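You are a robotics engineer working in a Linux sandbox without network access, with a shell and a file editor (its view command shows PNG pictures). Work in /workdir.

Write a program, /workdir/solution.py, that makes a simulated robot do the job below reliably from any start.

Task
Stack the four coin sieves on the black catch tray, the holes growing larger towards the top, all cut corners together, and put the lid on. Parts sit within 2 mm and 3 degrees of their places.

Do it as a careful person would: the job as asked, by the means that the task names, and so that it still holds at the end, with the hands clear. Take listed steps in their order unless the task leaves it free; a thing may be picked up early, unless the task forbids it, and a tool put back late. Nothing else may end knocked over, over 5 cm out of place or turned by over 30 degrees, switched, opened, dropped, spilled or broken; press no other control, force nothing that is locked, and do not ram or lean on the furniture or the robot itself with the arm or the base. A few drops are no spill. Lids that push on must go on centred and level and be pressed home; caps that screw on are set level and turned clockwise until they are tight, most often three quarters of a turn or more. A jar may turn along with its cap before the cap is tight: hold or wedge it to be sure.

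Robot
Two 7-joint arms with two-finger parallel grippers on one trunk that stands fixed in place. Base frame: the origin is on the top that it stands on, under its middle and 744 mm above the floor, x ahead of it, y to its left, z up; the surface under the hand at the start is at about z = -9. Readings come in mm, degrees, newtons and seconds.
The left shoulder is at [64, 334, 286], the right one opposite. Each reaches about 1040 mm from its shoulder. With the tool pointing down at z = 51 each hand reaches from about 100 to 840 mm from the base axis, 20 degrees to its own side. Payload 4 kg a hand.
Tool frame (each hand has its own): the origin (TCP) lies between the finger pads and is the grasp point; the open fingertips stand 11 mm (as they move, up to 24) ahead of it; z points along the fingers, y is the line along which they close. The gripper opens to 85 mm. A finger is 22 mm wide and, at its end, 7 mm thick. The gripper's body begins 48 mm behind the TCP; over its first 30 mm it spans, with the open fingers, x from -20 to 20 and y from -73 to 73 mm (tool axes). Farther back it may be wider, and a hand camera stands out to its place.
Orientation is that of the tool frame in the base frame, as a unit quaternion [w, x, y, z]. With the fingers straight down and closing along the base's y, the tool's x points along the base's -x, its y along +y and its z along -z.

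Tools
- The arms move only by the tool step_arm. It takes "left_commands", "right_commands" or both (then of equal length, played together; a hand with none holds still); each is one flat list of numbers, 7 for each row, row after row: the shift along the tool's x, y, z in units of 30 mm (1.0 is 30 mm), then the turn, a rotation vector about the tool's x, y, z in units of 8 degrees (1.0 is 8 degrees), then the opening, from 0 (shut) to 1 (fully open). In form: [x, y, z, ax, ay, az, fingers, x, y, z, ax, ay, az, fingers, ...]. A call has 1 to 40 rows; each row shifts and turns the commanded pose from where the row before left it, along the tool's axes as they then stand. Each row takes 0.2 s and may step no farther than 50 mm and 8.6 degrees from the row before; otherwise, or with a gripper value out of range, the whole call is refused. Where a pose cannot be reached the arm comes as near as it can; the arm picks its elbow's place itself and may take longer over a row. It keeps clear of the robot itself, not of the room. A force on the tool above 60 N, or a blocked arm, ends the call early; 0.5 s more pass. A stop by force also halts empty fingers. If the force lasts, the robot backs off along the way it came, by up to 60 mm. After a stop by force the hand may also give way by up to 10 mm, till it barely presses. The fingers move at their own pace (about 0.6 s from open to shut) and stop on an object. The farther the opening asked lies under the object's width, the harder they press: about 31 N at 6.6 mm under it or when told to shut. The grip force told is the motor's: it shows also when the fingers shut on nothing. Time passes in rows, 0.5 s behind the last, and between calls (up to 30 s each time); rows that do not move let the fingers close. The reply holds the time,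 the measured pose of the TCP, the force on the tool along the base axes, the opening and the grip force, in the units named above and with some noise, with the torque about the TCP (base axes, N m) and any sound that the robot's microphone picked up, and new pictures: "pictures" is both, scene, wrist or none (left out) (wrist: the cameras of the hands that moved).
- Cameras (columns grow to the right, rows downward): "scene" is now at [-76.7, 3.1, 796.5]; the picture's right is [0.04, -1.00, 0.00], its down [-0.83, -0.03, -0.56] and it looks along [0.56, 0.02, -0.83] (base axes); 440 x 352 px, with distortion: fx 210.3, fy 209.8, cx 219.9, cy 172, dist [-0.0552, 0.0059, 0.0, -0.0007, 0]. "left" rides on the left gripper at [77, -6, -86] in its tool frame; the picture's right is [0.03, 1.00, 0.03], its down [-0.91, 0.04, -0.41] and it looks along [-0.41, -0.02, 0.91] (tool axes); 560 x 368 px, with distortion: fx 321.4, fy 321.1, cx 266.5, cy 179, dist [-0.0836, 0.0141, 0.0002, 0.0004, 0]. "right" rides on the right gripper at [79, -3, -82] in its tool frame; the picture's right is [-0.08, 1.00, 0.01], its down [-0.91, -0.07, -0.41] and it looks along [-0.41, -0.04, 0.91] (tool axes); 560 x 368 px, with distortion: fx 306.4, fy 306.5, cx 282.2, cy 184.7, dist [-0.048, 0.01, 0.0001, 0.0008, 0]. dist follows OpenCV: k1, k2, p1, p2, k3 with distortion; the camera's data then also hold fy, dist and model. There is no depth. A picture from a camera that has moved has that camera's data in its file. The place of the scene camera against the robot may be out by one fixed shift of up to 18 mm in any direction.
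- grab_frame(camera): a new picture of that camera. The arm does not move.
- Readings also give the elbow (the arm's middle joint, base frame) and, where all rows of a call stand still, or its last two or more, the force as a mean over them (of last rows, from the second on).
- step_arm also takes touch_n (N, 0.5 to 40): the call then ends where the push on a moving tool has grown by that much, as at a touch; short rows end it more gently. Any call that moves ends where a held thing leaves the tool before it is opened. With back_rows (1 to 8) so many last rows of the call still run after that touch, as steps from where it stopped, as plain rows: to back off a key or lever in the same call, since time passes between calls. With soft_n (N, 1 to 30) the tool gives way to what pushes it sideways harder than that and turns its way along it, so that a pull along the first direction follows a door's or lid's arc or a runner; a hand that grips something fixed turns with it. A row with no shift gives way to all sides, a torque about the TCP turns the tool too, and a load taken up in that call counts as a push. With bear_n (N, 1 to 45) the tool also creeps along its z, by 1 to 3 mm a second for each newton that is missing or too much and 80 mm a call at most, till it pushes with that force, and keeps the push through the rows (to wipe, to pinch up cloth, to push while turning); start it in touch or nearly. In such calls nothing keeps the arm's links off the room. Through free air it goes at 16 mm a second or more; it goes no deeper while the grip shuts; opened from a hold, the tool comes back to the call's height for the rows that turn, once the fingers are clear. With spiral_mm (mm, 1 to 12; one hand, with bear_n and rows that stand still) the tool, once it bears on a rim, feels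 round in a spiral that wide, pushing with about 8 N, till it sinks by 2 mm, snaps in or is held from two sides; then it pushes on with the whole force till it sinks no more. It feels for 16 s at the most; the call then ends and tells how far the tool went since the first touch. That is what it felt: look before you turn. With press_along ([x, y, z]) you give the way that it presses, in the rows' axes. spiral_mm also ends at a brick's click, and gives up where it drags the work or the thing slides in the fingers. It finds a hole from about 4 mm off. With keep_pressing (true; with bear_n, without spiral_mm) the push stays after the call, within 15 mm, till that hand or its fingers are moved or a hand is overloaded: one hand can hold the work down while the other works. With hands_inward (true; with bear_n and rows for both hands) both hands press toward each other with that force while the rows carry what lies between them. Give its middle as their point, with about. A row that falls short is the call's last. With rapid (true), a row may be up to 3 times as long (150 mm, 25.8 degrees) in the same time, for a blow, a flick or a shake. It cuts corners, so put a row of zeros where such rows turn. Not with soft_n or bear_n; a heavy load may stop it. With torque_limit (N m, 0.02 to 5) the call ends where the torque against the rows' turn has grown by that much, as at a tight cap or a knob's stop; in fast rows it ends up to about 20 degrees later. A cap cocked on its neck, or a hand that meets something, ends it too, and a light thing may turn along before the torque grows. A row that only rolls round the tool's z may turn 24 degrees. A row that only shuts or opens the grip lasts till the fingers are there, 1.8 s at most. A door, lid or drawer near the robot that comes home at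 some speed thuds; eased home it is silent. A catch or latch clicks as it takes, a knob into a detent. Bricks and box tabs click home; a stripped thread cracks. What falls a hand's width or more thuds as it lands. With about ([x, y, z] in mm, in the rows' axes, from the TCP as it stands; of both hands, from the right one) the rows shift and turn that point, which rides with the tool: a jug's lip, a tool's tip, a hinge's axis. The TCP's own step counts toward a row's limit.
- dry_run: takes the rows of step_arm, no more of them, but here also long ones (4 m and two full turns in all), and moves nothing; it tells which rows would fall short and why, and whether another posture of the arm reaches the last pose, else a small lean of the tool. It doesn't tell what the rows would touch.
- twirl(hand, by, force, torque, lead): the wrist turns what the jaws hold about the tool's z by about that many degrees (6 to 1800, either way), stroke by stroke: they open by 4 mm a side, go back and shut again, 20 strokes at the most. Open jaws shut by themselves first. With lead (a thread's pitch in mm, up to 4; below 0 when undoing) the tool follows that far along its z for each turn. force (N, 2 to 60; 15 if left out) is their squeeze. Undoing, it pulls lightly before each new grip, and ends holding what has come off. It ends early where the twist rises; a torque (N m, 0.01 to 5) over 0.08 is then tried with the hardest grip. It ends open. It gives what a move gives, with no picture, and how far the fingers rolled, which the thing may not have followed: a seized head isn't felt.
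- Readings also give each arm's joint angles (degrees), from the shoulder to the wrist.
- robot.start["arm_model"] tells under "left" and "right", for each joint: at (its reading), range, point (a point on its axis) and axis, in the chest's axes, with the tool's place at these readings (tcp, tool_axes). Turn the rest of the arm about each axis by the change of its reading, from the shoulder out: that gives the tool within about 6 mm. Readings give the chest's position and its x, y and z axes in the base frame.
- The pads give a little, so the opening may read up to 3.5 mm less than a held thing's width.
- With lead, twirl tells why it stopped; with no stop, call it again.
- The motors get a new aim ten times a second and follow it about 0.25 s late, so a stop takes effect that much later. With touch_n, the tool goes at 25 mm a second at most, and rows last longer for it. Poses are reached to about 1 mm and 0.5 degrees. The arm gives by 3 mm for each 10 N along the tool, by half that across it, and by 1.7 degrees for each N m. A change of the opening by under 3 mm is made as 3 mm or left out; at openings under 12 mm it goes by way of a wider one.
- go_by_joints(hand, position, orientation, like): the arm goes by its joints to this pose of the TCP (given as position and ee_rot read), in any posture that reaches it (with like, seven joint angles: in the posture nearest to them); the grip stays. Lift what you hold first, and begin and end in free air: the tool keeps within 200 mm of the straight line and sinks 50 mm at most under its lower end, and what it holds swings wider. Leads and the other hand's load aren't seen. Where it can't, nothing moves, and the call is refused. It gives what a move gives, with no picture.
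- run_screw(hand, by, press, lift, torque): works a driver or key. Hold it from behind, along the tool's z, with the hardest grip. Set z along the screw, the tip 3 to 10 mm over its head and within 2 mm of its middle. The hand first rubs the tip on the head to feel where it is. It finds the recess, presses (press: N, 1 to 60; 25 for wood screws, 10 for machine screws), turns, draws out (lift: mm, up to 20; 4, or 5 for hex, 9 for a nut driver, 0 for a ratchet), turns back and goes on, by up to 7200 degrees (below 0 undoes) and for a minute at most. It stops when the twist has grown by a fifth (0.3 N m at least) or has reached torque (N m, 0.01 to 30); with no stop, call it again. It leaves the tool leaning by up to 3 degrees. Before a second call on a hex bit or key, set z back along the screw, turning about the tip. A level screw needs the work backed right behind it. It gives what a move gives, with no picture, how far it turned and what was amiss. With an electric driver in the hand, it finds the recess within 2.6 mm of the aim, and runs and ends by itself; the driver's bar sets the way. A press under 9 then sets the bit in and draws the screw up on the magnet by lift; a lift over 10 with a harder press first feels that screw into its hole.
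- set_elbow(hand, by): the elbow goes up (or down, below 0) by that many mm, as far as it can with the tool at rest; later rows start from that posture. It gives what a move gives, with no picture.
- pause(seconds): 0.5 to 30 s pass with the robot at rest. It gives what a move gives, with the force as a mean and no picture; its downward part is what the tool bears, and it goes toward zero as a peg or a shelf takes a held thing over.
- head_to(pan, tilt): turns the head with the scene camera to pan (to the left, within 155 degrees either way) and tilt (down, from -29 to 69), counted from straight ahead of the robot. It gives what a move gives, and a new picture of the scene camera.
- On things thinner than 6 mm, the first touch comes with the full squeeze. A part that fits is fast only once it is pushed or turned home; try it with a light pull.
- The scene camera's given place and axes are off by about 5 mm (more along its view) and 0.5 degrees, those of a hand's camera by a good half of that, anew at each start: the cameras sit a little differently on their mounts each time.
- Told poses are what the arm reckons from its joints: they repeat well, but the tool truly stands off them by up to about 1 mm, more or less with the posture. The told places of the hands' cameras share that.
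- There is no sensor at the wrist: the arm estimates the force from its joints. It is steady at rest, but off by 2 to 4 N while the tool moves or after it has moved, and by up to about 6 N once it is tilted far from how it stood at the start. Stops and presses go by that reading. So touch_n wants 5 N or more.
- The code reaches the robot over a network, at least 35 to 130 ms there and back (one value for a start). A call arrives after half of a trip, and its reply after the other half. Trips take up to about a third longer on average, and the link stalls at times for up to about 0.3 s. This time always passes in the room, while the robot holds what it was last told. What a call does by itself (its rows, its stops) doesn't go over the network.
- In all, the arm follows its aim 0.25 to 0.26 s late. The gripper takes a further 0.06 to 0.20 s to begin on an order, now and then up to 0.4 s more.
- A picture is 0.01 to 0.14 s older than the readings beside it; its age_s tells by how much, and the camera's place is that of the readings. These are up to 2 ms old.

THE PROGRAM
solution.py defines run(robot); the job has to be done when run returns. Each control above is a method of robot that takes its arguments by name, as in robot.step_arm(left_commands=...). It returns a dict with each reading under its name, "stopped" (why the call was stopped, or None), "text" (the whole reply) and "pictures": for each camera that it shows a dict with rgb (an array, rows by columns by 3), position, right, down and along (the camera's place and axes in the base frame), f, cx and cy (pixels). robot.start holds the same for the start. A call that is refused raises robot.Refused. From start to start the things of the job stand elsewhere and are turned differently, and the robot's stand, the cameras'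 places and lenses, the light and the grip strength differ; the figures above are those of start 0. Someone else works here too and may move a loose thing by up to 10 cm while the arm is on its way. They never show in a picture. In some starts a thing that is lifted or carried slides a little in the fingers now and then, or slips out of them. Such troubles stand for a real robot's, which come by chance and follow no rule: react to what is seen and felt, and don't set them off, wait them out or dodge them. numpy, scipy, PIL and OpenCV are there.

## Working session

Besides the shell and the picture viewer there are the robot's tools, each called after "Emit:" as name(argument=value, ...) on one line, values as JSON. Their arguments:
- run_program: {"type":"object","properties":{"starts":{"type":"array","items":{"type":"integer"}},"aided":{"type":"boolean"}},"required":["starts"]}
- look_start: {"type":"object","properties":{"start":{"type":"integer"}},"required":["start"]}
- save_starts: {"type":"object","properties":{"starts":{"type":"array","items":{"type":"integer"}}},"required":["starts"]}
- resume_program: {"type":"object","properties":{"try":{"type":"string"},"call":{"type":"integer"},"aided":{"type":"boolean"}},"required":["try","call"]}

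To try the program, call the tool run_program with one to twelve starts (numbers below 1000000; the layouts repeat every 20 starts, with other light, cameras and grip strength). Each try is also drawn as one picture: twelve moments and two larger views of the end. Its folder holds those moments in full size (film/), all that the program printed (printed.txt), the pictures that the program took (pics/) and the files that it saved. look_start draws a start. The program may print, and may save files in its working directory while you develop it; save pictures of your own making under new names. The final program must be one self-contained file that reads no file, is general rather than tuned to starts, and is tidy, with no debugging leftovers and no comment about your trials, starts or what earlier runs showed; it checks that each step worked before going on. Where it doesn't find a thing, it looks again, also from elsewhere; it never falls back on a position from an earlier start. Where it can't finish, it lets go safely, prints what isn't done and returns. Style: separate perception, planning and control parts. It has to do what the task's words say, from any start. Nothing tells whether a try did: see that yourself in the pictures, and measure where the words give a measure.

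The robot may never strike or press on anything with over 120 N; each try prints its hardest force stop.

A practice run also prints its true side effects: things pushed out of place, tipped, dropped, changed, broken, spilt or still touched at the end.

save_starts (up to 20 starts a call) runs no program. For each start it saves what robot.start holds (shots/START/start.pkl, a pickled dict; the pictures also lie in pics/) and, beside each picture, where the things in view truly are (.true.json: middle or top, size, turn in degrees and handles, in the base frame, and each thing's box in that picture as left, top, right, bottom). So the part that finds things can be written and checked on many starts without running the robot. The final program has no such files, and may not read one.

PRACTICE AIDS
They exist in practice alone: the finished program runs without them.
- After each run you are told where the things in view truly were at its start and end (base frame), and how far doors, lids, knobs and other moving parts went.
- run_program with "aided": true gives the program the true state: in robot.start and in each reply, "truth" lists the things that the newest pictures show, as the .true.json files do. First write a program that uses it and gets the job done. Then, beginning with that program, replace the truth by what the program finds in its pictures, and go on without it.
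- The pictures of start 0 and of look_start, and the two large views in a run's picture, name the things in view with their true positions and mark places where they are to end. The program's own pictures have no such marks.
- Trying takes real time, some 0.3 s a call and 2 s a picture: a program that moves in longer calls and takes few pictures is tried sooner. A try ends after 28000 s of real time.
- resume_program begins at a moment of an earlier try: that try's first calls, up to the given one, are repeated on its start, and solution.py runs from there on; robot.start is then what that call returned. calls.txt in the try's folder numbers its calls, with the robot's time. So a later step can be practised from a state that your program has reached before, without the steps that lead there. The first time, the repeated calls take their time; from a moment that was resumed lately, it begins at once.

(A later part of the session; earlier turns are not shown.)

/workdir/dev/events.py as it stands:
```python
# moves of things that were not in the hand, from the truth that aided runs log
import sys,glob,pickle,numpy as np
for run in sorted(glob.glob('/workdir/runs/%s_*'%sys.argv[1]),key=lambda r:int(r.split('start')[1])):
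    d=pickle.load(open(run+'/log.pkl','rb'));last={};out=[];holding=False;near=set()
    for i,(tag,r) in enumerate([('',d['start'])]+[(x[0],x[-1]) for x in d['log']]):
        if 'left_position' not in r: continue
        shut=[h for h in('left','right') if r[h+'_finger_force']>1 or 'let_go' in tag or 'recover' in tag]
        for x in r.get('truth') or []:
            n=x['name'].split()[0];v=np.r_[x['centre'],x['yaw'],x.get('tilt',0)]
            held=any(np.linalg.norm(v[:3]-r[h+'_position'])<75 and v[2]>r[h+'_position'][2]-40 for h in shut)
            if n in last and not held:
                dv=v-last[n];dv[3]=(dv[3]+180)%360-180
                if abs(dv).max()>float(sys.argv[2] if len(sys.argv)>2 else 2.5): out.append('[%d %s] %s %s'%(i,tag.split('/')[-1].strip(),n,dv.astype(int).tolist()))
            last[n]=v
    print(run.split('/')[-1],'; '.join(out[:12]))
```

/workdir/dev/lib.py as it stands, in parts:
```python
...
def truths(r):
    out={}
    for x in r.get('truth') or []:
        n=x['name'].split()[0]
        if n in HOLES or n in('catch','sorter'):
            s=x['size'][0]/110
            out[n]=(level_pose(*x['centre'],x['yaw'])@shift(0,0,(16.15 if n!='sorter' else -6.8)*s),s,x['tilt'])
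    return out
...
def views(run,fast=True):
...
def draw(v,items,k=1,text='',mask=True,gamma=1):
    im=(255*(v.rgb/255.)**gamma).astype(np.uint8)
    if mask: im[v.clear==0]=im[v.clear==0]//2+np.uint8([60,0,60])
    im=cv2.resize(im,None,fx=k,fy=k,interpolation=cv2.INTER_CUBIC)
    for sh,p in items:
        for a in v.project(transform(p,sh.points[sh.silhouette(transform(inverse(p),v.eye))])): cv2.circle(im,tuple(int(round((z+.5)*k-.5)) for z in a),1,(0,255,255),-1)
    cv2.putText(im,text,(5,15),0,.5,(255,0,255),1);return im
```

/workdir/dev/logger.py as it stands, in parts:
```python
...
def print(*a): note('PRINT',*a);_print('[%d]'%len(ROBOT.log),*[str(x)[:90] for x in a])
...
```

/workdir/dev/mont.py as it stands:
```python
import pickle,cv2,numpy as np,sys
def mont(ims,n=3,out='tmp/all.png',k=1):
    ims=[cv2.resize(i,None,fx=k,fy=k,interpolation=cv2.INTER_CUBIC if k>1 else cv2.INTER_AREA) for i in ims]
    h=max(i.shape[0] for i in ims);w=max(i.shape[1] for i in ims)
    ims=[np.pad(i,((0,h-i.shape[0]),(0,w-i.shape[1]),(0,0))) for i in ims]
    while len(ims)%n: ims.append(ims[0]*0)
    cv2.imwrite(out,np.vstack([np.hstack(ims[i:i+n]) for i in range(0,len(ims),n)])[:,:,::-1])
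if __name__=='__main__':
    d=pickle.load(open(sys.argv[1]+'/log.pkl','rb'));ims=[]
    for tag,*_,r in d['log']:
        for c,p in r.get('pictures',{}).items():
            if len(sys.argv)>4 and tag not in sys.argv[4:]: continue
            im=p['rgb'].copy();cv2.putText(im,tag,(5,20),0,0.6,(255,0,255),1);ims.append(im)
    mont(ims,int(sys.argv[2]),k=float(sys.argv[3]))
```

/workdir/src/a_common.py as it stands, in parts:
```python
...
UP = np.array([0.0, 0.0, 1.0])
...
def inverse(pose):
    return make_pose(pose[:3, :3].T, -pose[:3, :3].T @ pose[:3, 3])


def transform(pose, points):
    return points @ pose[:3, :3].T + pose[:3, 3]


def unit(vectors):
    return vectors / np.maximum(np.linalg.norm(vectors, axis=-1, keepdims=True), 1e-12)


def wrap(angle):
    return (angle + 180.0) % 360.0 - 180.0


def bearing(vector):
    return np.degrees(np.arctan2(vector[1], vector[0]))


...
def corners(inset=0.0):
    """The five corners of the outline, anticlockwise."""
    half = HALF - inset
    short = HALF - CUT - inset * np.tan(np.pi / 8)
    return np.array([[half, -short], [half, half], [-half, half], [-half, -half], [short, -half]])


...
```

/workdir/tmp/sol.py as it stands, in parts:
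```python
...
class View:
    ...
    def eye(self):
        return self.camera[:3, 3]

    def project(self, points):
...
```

Emit:
run_program(starts=[17,18,13,14,10,11], aided=true)

```text
start 17: the program ran to its end; ended at 287 s after 180 calls; force stops 0; side effects: none; picture: runs/015_start17/film.png
truly, at the start (base frame, mm): catch tray middle [437.0, 86.0, 16.0], turned 28.0 degrees; blue coin sieve middle [649.0, -159.0, 16.0], turned 64.0 degrees; yellow coin sieve middle [436.0, -171.0, 16.0], turned -136.0 degrees; red coin sieve middle [228.0, 19.0, 16.0], turned -70.0 degrees; green coin sieve middle [282.0, -160.0, 16.0], turned -154.0 degrees; sorter lid middle [647.0, 68.0, 17.0], turned -170.0 degrees; grey desk pad middle [450.0, -40.0, -3.0], turned 178.0 degrees
truly, at the end (base frame, mm): catch tray middle [437.0, 86.0, 16.0], turned 28.0 degrees; blue coin sieve middle [437.0, 86.0, 42.0], turned 28.0 degrees; yellow coin sieve middle [437.0, 86.0, 69.0], turned 28.0 degrees; red coin sieve middle [437.0, 86.0, 95.0], turned 28.0 degrees; green coin sieve middle [437.0, 86.0, 122.0], turned 28.0 degrees; sorter lid middle [437.0, 85.0, 149.0], turned 27.0 degrees
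[40] Setback: stopped in row 7 (right hand): the held thing left the tool; the commanded pose is now the
[61] Setback: the sieve with 17 mm holes is no longer where it was
[180] Done: the sieves are stacked on the tray and the lid is on.

start 18: the program ran to its end; ended at 246 s after 167 calls; force stops 0; side effects: none; picture: runs/015_start18/film.png
truly, at the start (base frame, mm): catch tray middle [436.0, 132.0, 16.0], turned 60.0 degrees; blue coin sieve middle [673.0, -134.0, 16.0], turned 46.0 degrees; yellow coin sieve middle [668.0, 140.0, 16.0], turned 137.0 degrees; red coin sieve middle [238.0, 7.0, 16.0], turned 97.0 degrees; green coin sieve middle [407.0, -117.0, 16.0], turned 151.0 degrees; sorter lid middle [250.0, -146.0, 17.0], turned 95.0 degrees; grey desk pad middle [439.0, 0.0, -2.0], turned -180.0 degrees
truly, at the end (base frame, mm): catch tray middle [436.0, 132.0, 16.0], turned 60.0 degrees; blue coin sieve middle [436.0, 132.0, 42.0], turned 60.0 degrees; yellow coin sieve middle [436.0, 131.0, 67.0], turned 60.0 degrees; red coin sieve middle [436.0, 131.0, 93.0], turned 60.0 degrees; green coin sieve middle [436.0, 131.0, 119.0], turned 60.0 degrees; sorter lid middle [435.0, 132.0, 146.0], turned 60.0 degrees
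[96] Setback: the sieve with 24 mm holes is no longer where it was
[167] Done: the sieves are stacked on the tray and the lid is on.

start 13: the program ran to its end; ended at 280 s after 190 calls; force stops 0; side effects: none; picture: runs/015_start13/film.png
truly, at the start (base frame, mm): catch tray middle [478.0, 6.0, 14.0], turned -60.0 degrees; blue coin sieve middle [707.0, 3.0, 14.0], turned -117.0 degrees; yellow coin sieve middle [264.0, -118.0, 14.0], turned -146.0 degrees; red coin sieve middle [228.0, 83.0, 14.0], turned -19.0 degrees; green coin sieve middle [596.0, -143.0, 14.0], turned 125.0 degrees; sorter lid middle [418.0, -187.0, 15.0], turned 22.0 degrees; grey desk pad middle [430.0, -24.0, -4.0], turned 175.0 degrees
truly, at the end (base frame, mm): catch tray middle [478.0, 6.0, 14.0], turned -60.0 degrees; blue coin sieve middle [478.0, 6.0, 39.0], turned -60.0 degrees; yellow coin sieve middle [478.0, 6.0, 65.0], turned -60.0 degrees; red coin sieve middle [478.0, 6.0, 91.0], turned -60.0 degrees; green coin sieve middle [478.0, 5.0, 116.0], turned -60.0 degrees; sorter lid middle [479.0, 5.0, 143.0], turned -60.0 degrees
[190] Done: the sieves are stacked on the tray and the lid is on.

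start 14: the program ran to its end; ended at 245 s after 155 calls; force stops 0; side effects: none; picture: runs/015_start14/film.png
truly, at the start (base frame, mm): catch tray middle [612.0, -97.0, 18.0], turned -104.0 degrees; blue coin sieve middle [349.0, -103.0, 18.0], turned -180.0 degrees; yellow coin sieve middle [545.0, 196.0, 18.0], turned 139.0 degrees; red coin sieve middle [841.0, -38.0, 18.0], turned -22.0 degrees; green coin sieve middle [380.0, 186.0, 18.0], turned 76.0 degrees; sorter lid middle [744.0, 140.0, 19.0], turned -89.0 degrees; grey desk pad middle [549.0, 49.0, 0.0], turned 3.0 degrees
truly, at the end (base frame, mm): catch tray middle [612.0, -69.0, 18.0], turned -103.0 degrees; blue coin sieve middle [612.0, -69.0, 45.0], turned -103.0 degrees; yellow coin sieve middle [613.0, -68.0, 71.0], turned -103.0 degrees; red coin sieve middle [613.0, -68.0, 97.0], turned -103.0 degrees; green coin sieve middle [613.0, -68.0, 123.0], turned -103.0 degrees; sorter lid middle [613.0, -68.0, 150.0], turned -103.0 degrees
[155] Done: the sieves are stacked on the tray and the lid is on.

start 10: the program ran to its end; ended at 282 s after 176 calls; force stops 0; side effects: none; picture: runs/015_start10/film.png
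truly, at the start (base frame, mm): catch tray middle [491.0, -111.0, 14.0], turned -158.0 degrees; blue coin sieve middle [718.0, 153.0, 14.0], turned -112.0 degrees; yellow coin sieve middle [281.0, -114.0, 14.0], turned 28.0 degrees; red coin sieve middle [682.0, -169.0, 14.0], turned 48.0 degrees; green coin sieve middle [347.0, 178.0, 14.0], turned 21.0 degrees; sorter lid middle [520.0, 98.0, 15.0], turned 83.0 degrees; grey desk pad middle [510.0, 5.0, -4.0], turned -4.0 degrees
truly, at the end (base frame, mm): catch tray middle [491.0, -111.0, 14.0], turned -158.0 degrees; blue coin sieve middle [490.0, -111.0, 41.0], turned -158.0 degrees; yellow coin sieve middle [490.0, -110.0, 67.0], turned -158.0 degrees; red coin sieve middle [489.0, -110.0, 94.0], turned -158.0 degrees; green coin sieve middle [489.0, -111.0, 120.0], turned -158.0 degrees; sorter lid middle [489.0, -111.0, 148.0], turned -158.0 degrees
[176] Done: the sieves are stacked on the tray and the lid is on.

start 11: the program ran to its end; ended at 364 s after 238 calls; force stops 0; side effects: none; picture: runs/015_start11/film.png
truly, at the start (base frame, mm): catch tray middle [509.0, 112.0, 14.0], turned 32.0 degrees; blue coin sieve middle [729.0, -58.0, 14.0], turned -113.0 degrees; yellow coin sieve middle [575.0, -149.0, 13.0], turned -177.0 degrees; red coin sieve middle [282.0, 155.0, 13.0], turned 174.0 degrees; green coin sieve middle [351.0, -160.0, 14.0], turned 78.0 degrees; sorter lid middle [690.0, 182.0, 14.0], turned -157.0 degrees; grey desk pad middle [529.0, 7.0, -5.0], turned -175.0 degrees
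truly, at the end (base frame, mm): catch tray middle [509.0, 111.0, 14.0], turned 32.0 degrees; blue coin sieve middle [510.0, 112.0, 40.0], turned 32.0 degrees; yellow coin sieve middle [510.0, 112.0, 67.0], turned 33.0 degrees; red coin sieve middle [510.0, 113.0, 93.0], turned 33.0 degrees; green coin sieve middle [509.0, 113.0, 120.0], turned 33.0 degrees; sorter lid middle [509.0, 112.0, 147.0], turned 33.0 degrees
[40] Setback: stopped in row 6 (right hand): the held thing left the tool; the commanded pose is now the
[126] Setback: stopped in row 8 (right hand): the held thing left the tool; the commanded pose is now the
[171] Setback: the lid hangs askew in the fingers
[196] Setback: the lid hangs askew in the fingers
[200] Setback: the lid is not in the fingers
[238] Done: the sieves are stacked on the tray and the lid is on.
```

```bash
cd /workdir && for s in 17 18 13 14 10 11; do echo == $s; grep -h "lean_of" runs/015_start$s/notes.txt | sed 's/array//g; s/  */ /g' | cut -c1-150; done; grep -E "^\[(16[0-9]|17[0-2]|19[0-9]|20[0-2])\].*(\*|PRINT)" runs/015_start11/notes.txt | cut -c1-170; grep -E "straighten" runs/015_start10/notes.txt | grep -v travel| cut -c1-130; python3 dev/events.py 015 4
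```

```text
== 17
[179] * lean_of [0.17 0.16 0. ] [([ 0.06, 0.13, -0. ]), ([ 0.44, -0.25, 0. ])]
== 18
[148] * lean_of [ 0.93 -1.01 0. ] [([ 0.83, -1.1 , 0. ]), ([ 1.1 , -1.18, 0. ])]
[166] * lean_of [ 0.34 -0.33 0. ] [([ 0.11, -0.62, 0. ]), ([ 0.67, -0.63, 0. ])]
== 13
[135] * lean_of [0.24 1.93 0. ] [([ 0.48, 1.42, -0. ]), ([ 0.22, 1.98, -0. ])]
[153] * lean_of [ 1.32 0.42 -0. ] [([ 1.46, 0.18, -0. ]), ([ 0.98, 0.45, -0. ])]
[171] * lean_of [-1.61 0.15 0. ] [([-2.65, 0.93, 0. ]), ([ 0.14, 0.05, -0. ])]
[189] * lean_of [-0.25 -0.52 0. ] [([-0.88, -0.03, 0. ]), ([ 0.4 , -0.58, -0. ])]
== 14
[154] * lean_of [ 0.75 -0.01 -0. ] [([ 0.84, -0.12, -0. ]), ([ 0.23, 0.79, -0. ])]
== 10
[139] * lean_of [-0.52 1.45 0. ] [([-0.28, 1.77, 0. ]), ([-0.58, 1.42, 0. ])]
[157] * lean_of [-0.38 1.35 0. ] [([-0.21, 1.59, 0. ]), ([-0.41, 1.29, 0. ])]
[175] * lean_of [-0.18 -0.08 0. ] [([-0.12, -0.14, -0. ]), ([-0.32, 0.37, 0. ])]
== 11
[237] * lean_of [0.46 0.05 0. ] [([-0.05, -0.79, 0. ]), ([ 1.15, 0.33, -0. ])]
[162]       * locate lid m1.00 v1.00 s5 c0.81 [688.9 182.    3.2] yaw -157.3 tilt 3.0
[165]       * follow lid True m0.99 v0.83 s4 c-0.26 [688.3 181.3   4.3] yaw -157.3 tilt 3.0 [ 0.85  0.46  1.07 -0.02 -0.12  0.06]
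[169]       * find_held lid m1.00 [ 0.76  0.09  1.58 -0.4  -0.2   0.25]
[171]       * find_held lid m0.00 None
[171] PRINT Setback: the lid hangs askew in the fingers
[190]       * follow lid True m1.00 v0.83 s5 c-0.58 [372.  -69.3   5. ] yaw 49.2 tilt 0.1 [ 1.21  0.1   0.78  0.02 -0.14 -0.02]
[194]       * find_held lid m1.00 [ 1.43 -1.26 -1.59 -4.41 -2.53  0.22]
[196]       * find_held lid m0.00 None
[196] PRINT Setback: the lid hangs askew in the fingers
[200] PRINT Setback: the lid is not in the fingers
[136]  straighten/look_at/look  l 230.7 [510.3, -71.0, 210.5] 85.0 [ 35  47   0  53 -11  82 -73] 
[139]  straighten/look_at/look  l 234.1 [466.0, -70.1, 212.8] 85.0 [  49   33   14   80  -19   59 -128] 
[142]  straighten/grab/take/look lid l 238.2 [487.6, -109.3, 207.7] 50.3 [ 45  46   0  54   0  79 -67] 
[143]  straighten/grab/take lid l 240.4 [487.1, -109.3, 167.3] 50.3 [ 46  47   0  58   0  73 -67] 
[144]  straighten/grab/take/grip lid l 242.1 [487.2, -109.3, 167.8] 27.3 [ 46  47   0  59   0  73 -67] 
[145]  straighten/look_at_held/look  l 242.9 [487.3, -109.6, 167.8] 27.3 [ 46  47   0  59   0  73 -67] 
[146]  straighten  l 244.1 [488.1, -111.0, 167.5] 27.3 [ 46  48   0  58   0  73 -67] 
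[147]  straighten/let_go/grip  l 245.3 [488.1, -111.0, 167.5] 50.3 [ 46  48   0  58   0  73 -67] 
[148]  straighten/let_go  l 246.5 [487.7, -110.8, 207.9] 50.3 [ 46  46   1  54   0  79 -67] 
[154]  straighten/look_at/look  l 251.7 [511.0, -71.5, 213.5] 85.0 [ 36  46   1  54 -12  82 -73] 
[157]  straighten/look_at/look  l 255.0 [466.4, -71.0, 212.1] 85.0 [  48   33   14   80  -18   59 -129] 
[160]  straighten/grab/take/look lid l 258.9 [487.8, -109.6, 206.4] 50.3 [ 47  46   3  54  -2  79 -81] 
[161]  straighten/grab/take lid l 261.2 [487.9, -109.9, 168.2] 50.3 [ 47  47   3  59  -2  73 -81] 
[162]  straighten/grab/take/grip lid l 262.4 [488.3, -109.8, 167.9] 27.3 [ 47  47   3  58  -2  73 -81] 
[163]  straighten/look_at_held/look  l 263.2 [488.3, -109.8, 167.9] 27.3 [ 47  47   3  58  -2  73 -81] 
[164]  straighten  l 264.4 [489.3, -111.8, 167.8] 27.3 [ 47  48   3  58  -2  73 -81] 
[165]  straighten/let_go/grip  l 265.6 [489.2, -111.8, 167.7] 50.3 [ 47  48   3  58  -2  73 -81] 
[166]  straighten/let_go  l 266.7 [488.9, -112.3, 208.1] 50.3 [ 47  46   3  54  -2  79 -81] 
[172]  straighten/look_at/look  l 272.1 [511.6, -72.8, 212.3] 85.0 [ 35  47   0  53 -11  82 -74] 
[175]  straighten/look_at/look  l 275.5 [466.4, -71.9, 212.4] 85.0 [  48   33   14   80  -18   59 -128] 
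015_start10 
015_start11 [40 travel 17] blue [-30, 31, -12, 16, 0]; [126 travel 24] green [45, 98, -12, -16, 0]; [193 pick lid] sorter [2, -1, 10, 1, 4]; [200 lower] sorter [-10, -1, -52, 0, -1]
015_start13 
015_start14 
015_start17 [40 travel 17] blue [-56, 61, -12, -7, 0]; [60 travel 17] blue [49, -15, 0, 2, 0]
015_start18 [95 travel 24] green [-8, 51, 0, -1, 0]
```

```bash
cd /workdir && python3 - <<'E'
import sys;sys.path.insert(0,'dev')
from lib import *
ims=[]
for s in (17,18,13,14,10,11):
    ims+=[draw(v,[],text=f'{s} {i}') for i,t,r,v in views(f'runs/015_start{s}') if t.startswith('straighten/look_at/')][-2:]
ims+=[draw(v,[],text=f'{i}') for i,t,r,v in views(f'runs/015_start11') if i in(169,171,194,196)]
mont(ims,4,k=.66)
E
```

```text
(no output)
```

View /workdir/tmp/all.png

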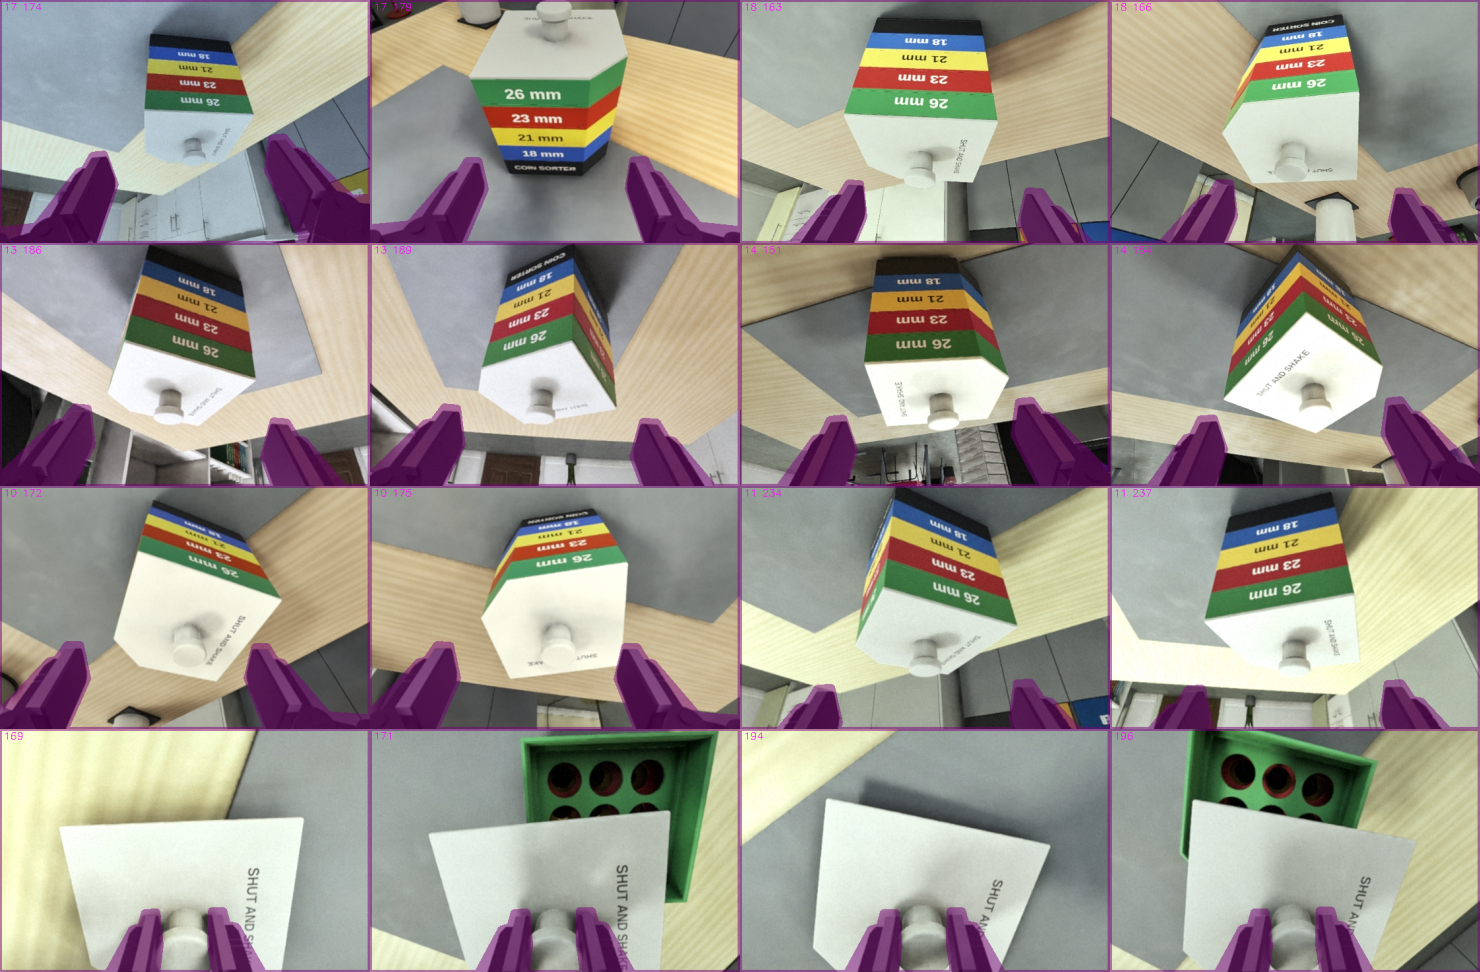

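```bash
cd /workdir && cat > tmp/t25.py <<'E'
import sys;sys.path.insert(0,'dev')
from lib import *
def prof(v,tray,s):
    C=corners()*s;eye=transform(inverse(tray),v.eye);ang=[wrap(bearing(c-eye[:2])-bearing(-eye[:2])) for c in C]
    for ci,sg in((np.argmin(ang),-1),(np.argmax(ang),1)):
        c=C[ci];n=sg*np.cross(UP,unit(np.r_[c-eye[:2],0]))
        z=np.arange(110,-36,-.5)*s;d=np.arange(-5,5,.1)
        P=np.r_[c,0]+z[:,None,None]*UP+d[:,None]*n;px=v.project(transform(tray,P))
        yield (tray[:3,:3]@n)[:2],cv2.remap(v.rgb,np.float32(px),None,cv2.INTER_CUBIC)
ims=[]
for s_ in (10,11,13):
  L=[x for x in views(f'runs/015_start{s_}') if x[1].startswith('straighten/look_at/')]
  for i,tag,r,v in L[-4:] if s_==13 else L[-2:]:
    tray,s,_=truths(r)['catch']
    for n,im in prof(v,tray,s):
        im=im.copy();im[:,50]=(255,0,255);im[:,0]=0;cv2.putText(im,f'{s_}:{i}',(2,12),0,.45,(255,0,255),1);cv2.putText(im,'%.1f %.1f'%tuple(n),(2,288),0,.4,(255,0,255),1);ims.append(im)
print(r['truth'][0]);mont(ims,8,k=1.7)
E
python3 tmp/t25.py
```

```text
{'name': 'catch tray', 'centre': [478.0, 6.0, 14.0], 'size': [110.0, 110.0, 32.0], 'yaw': -60.0, 'tilt': 0, 'foot_top_z': [-2.0, 30.0]}
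```

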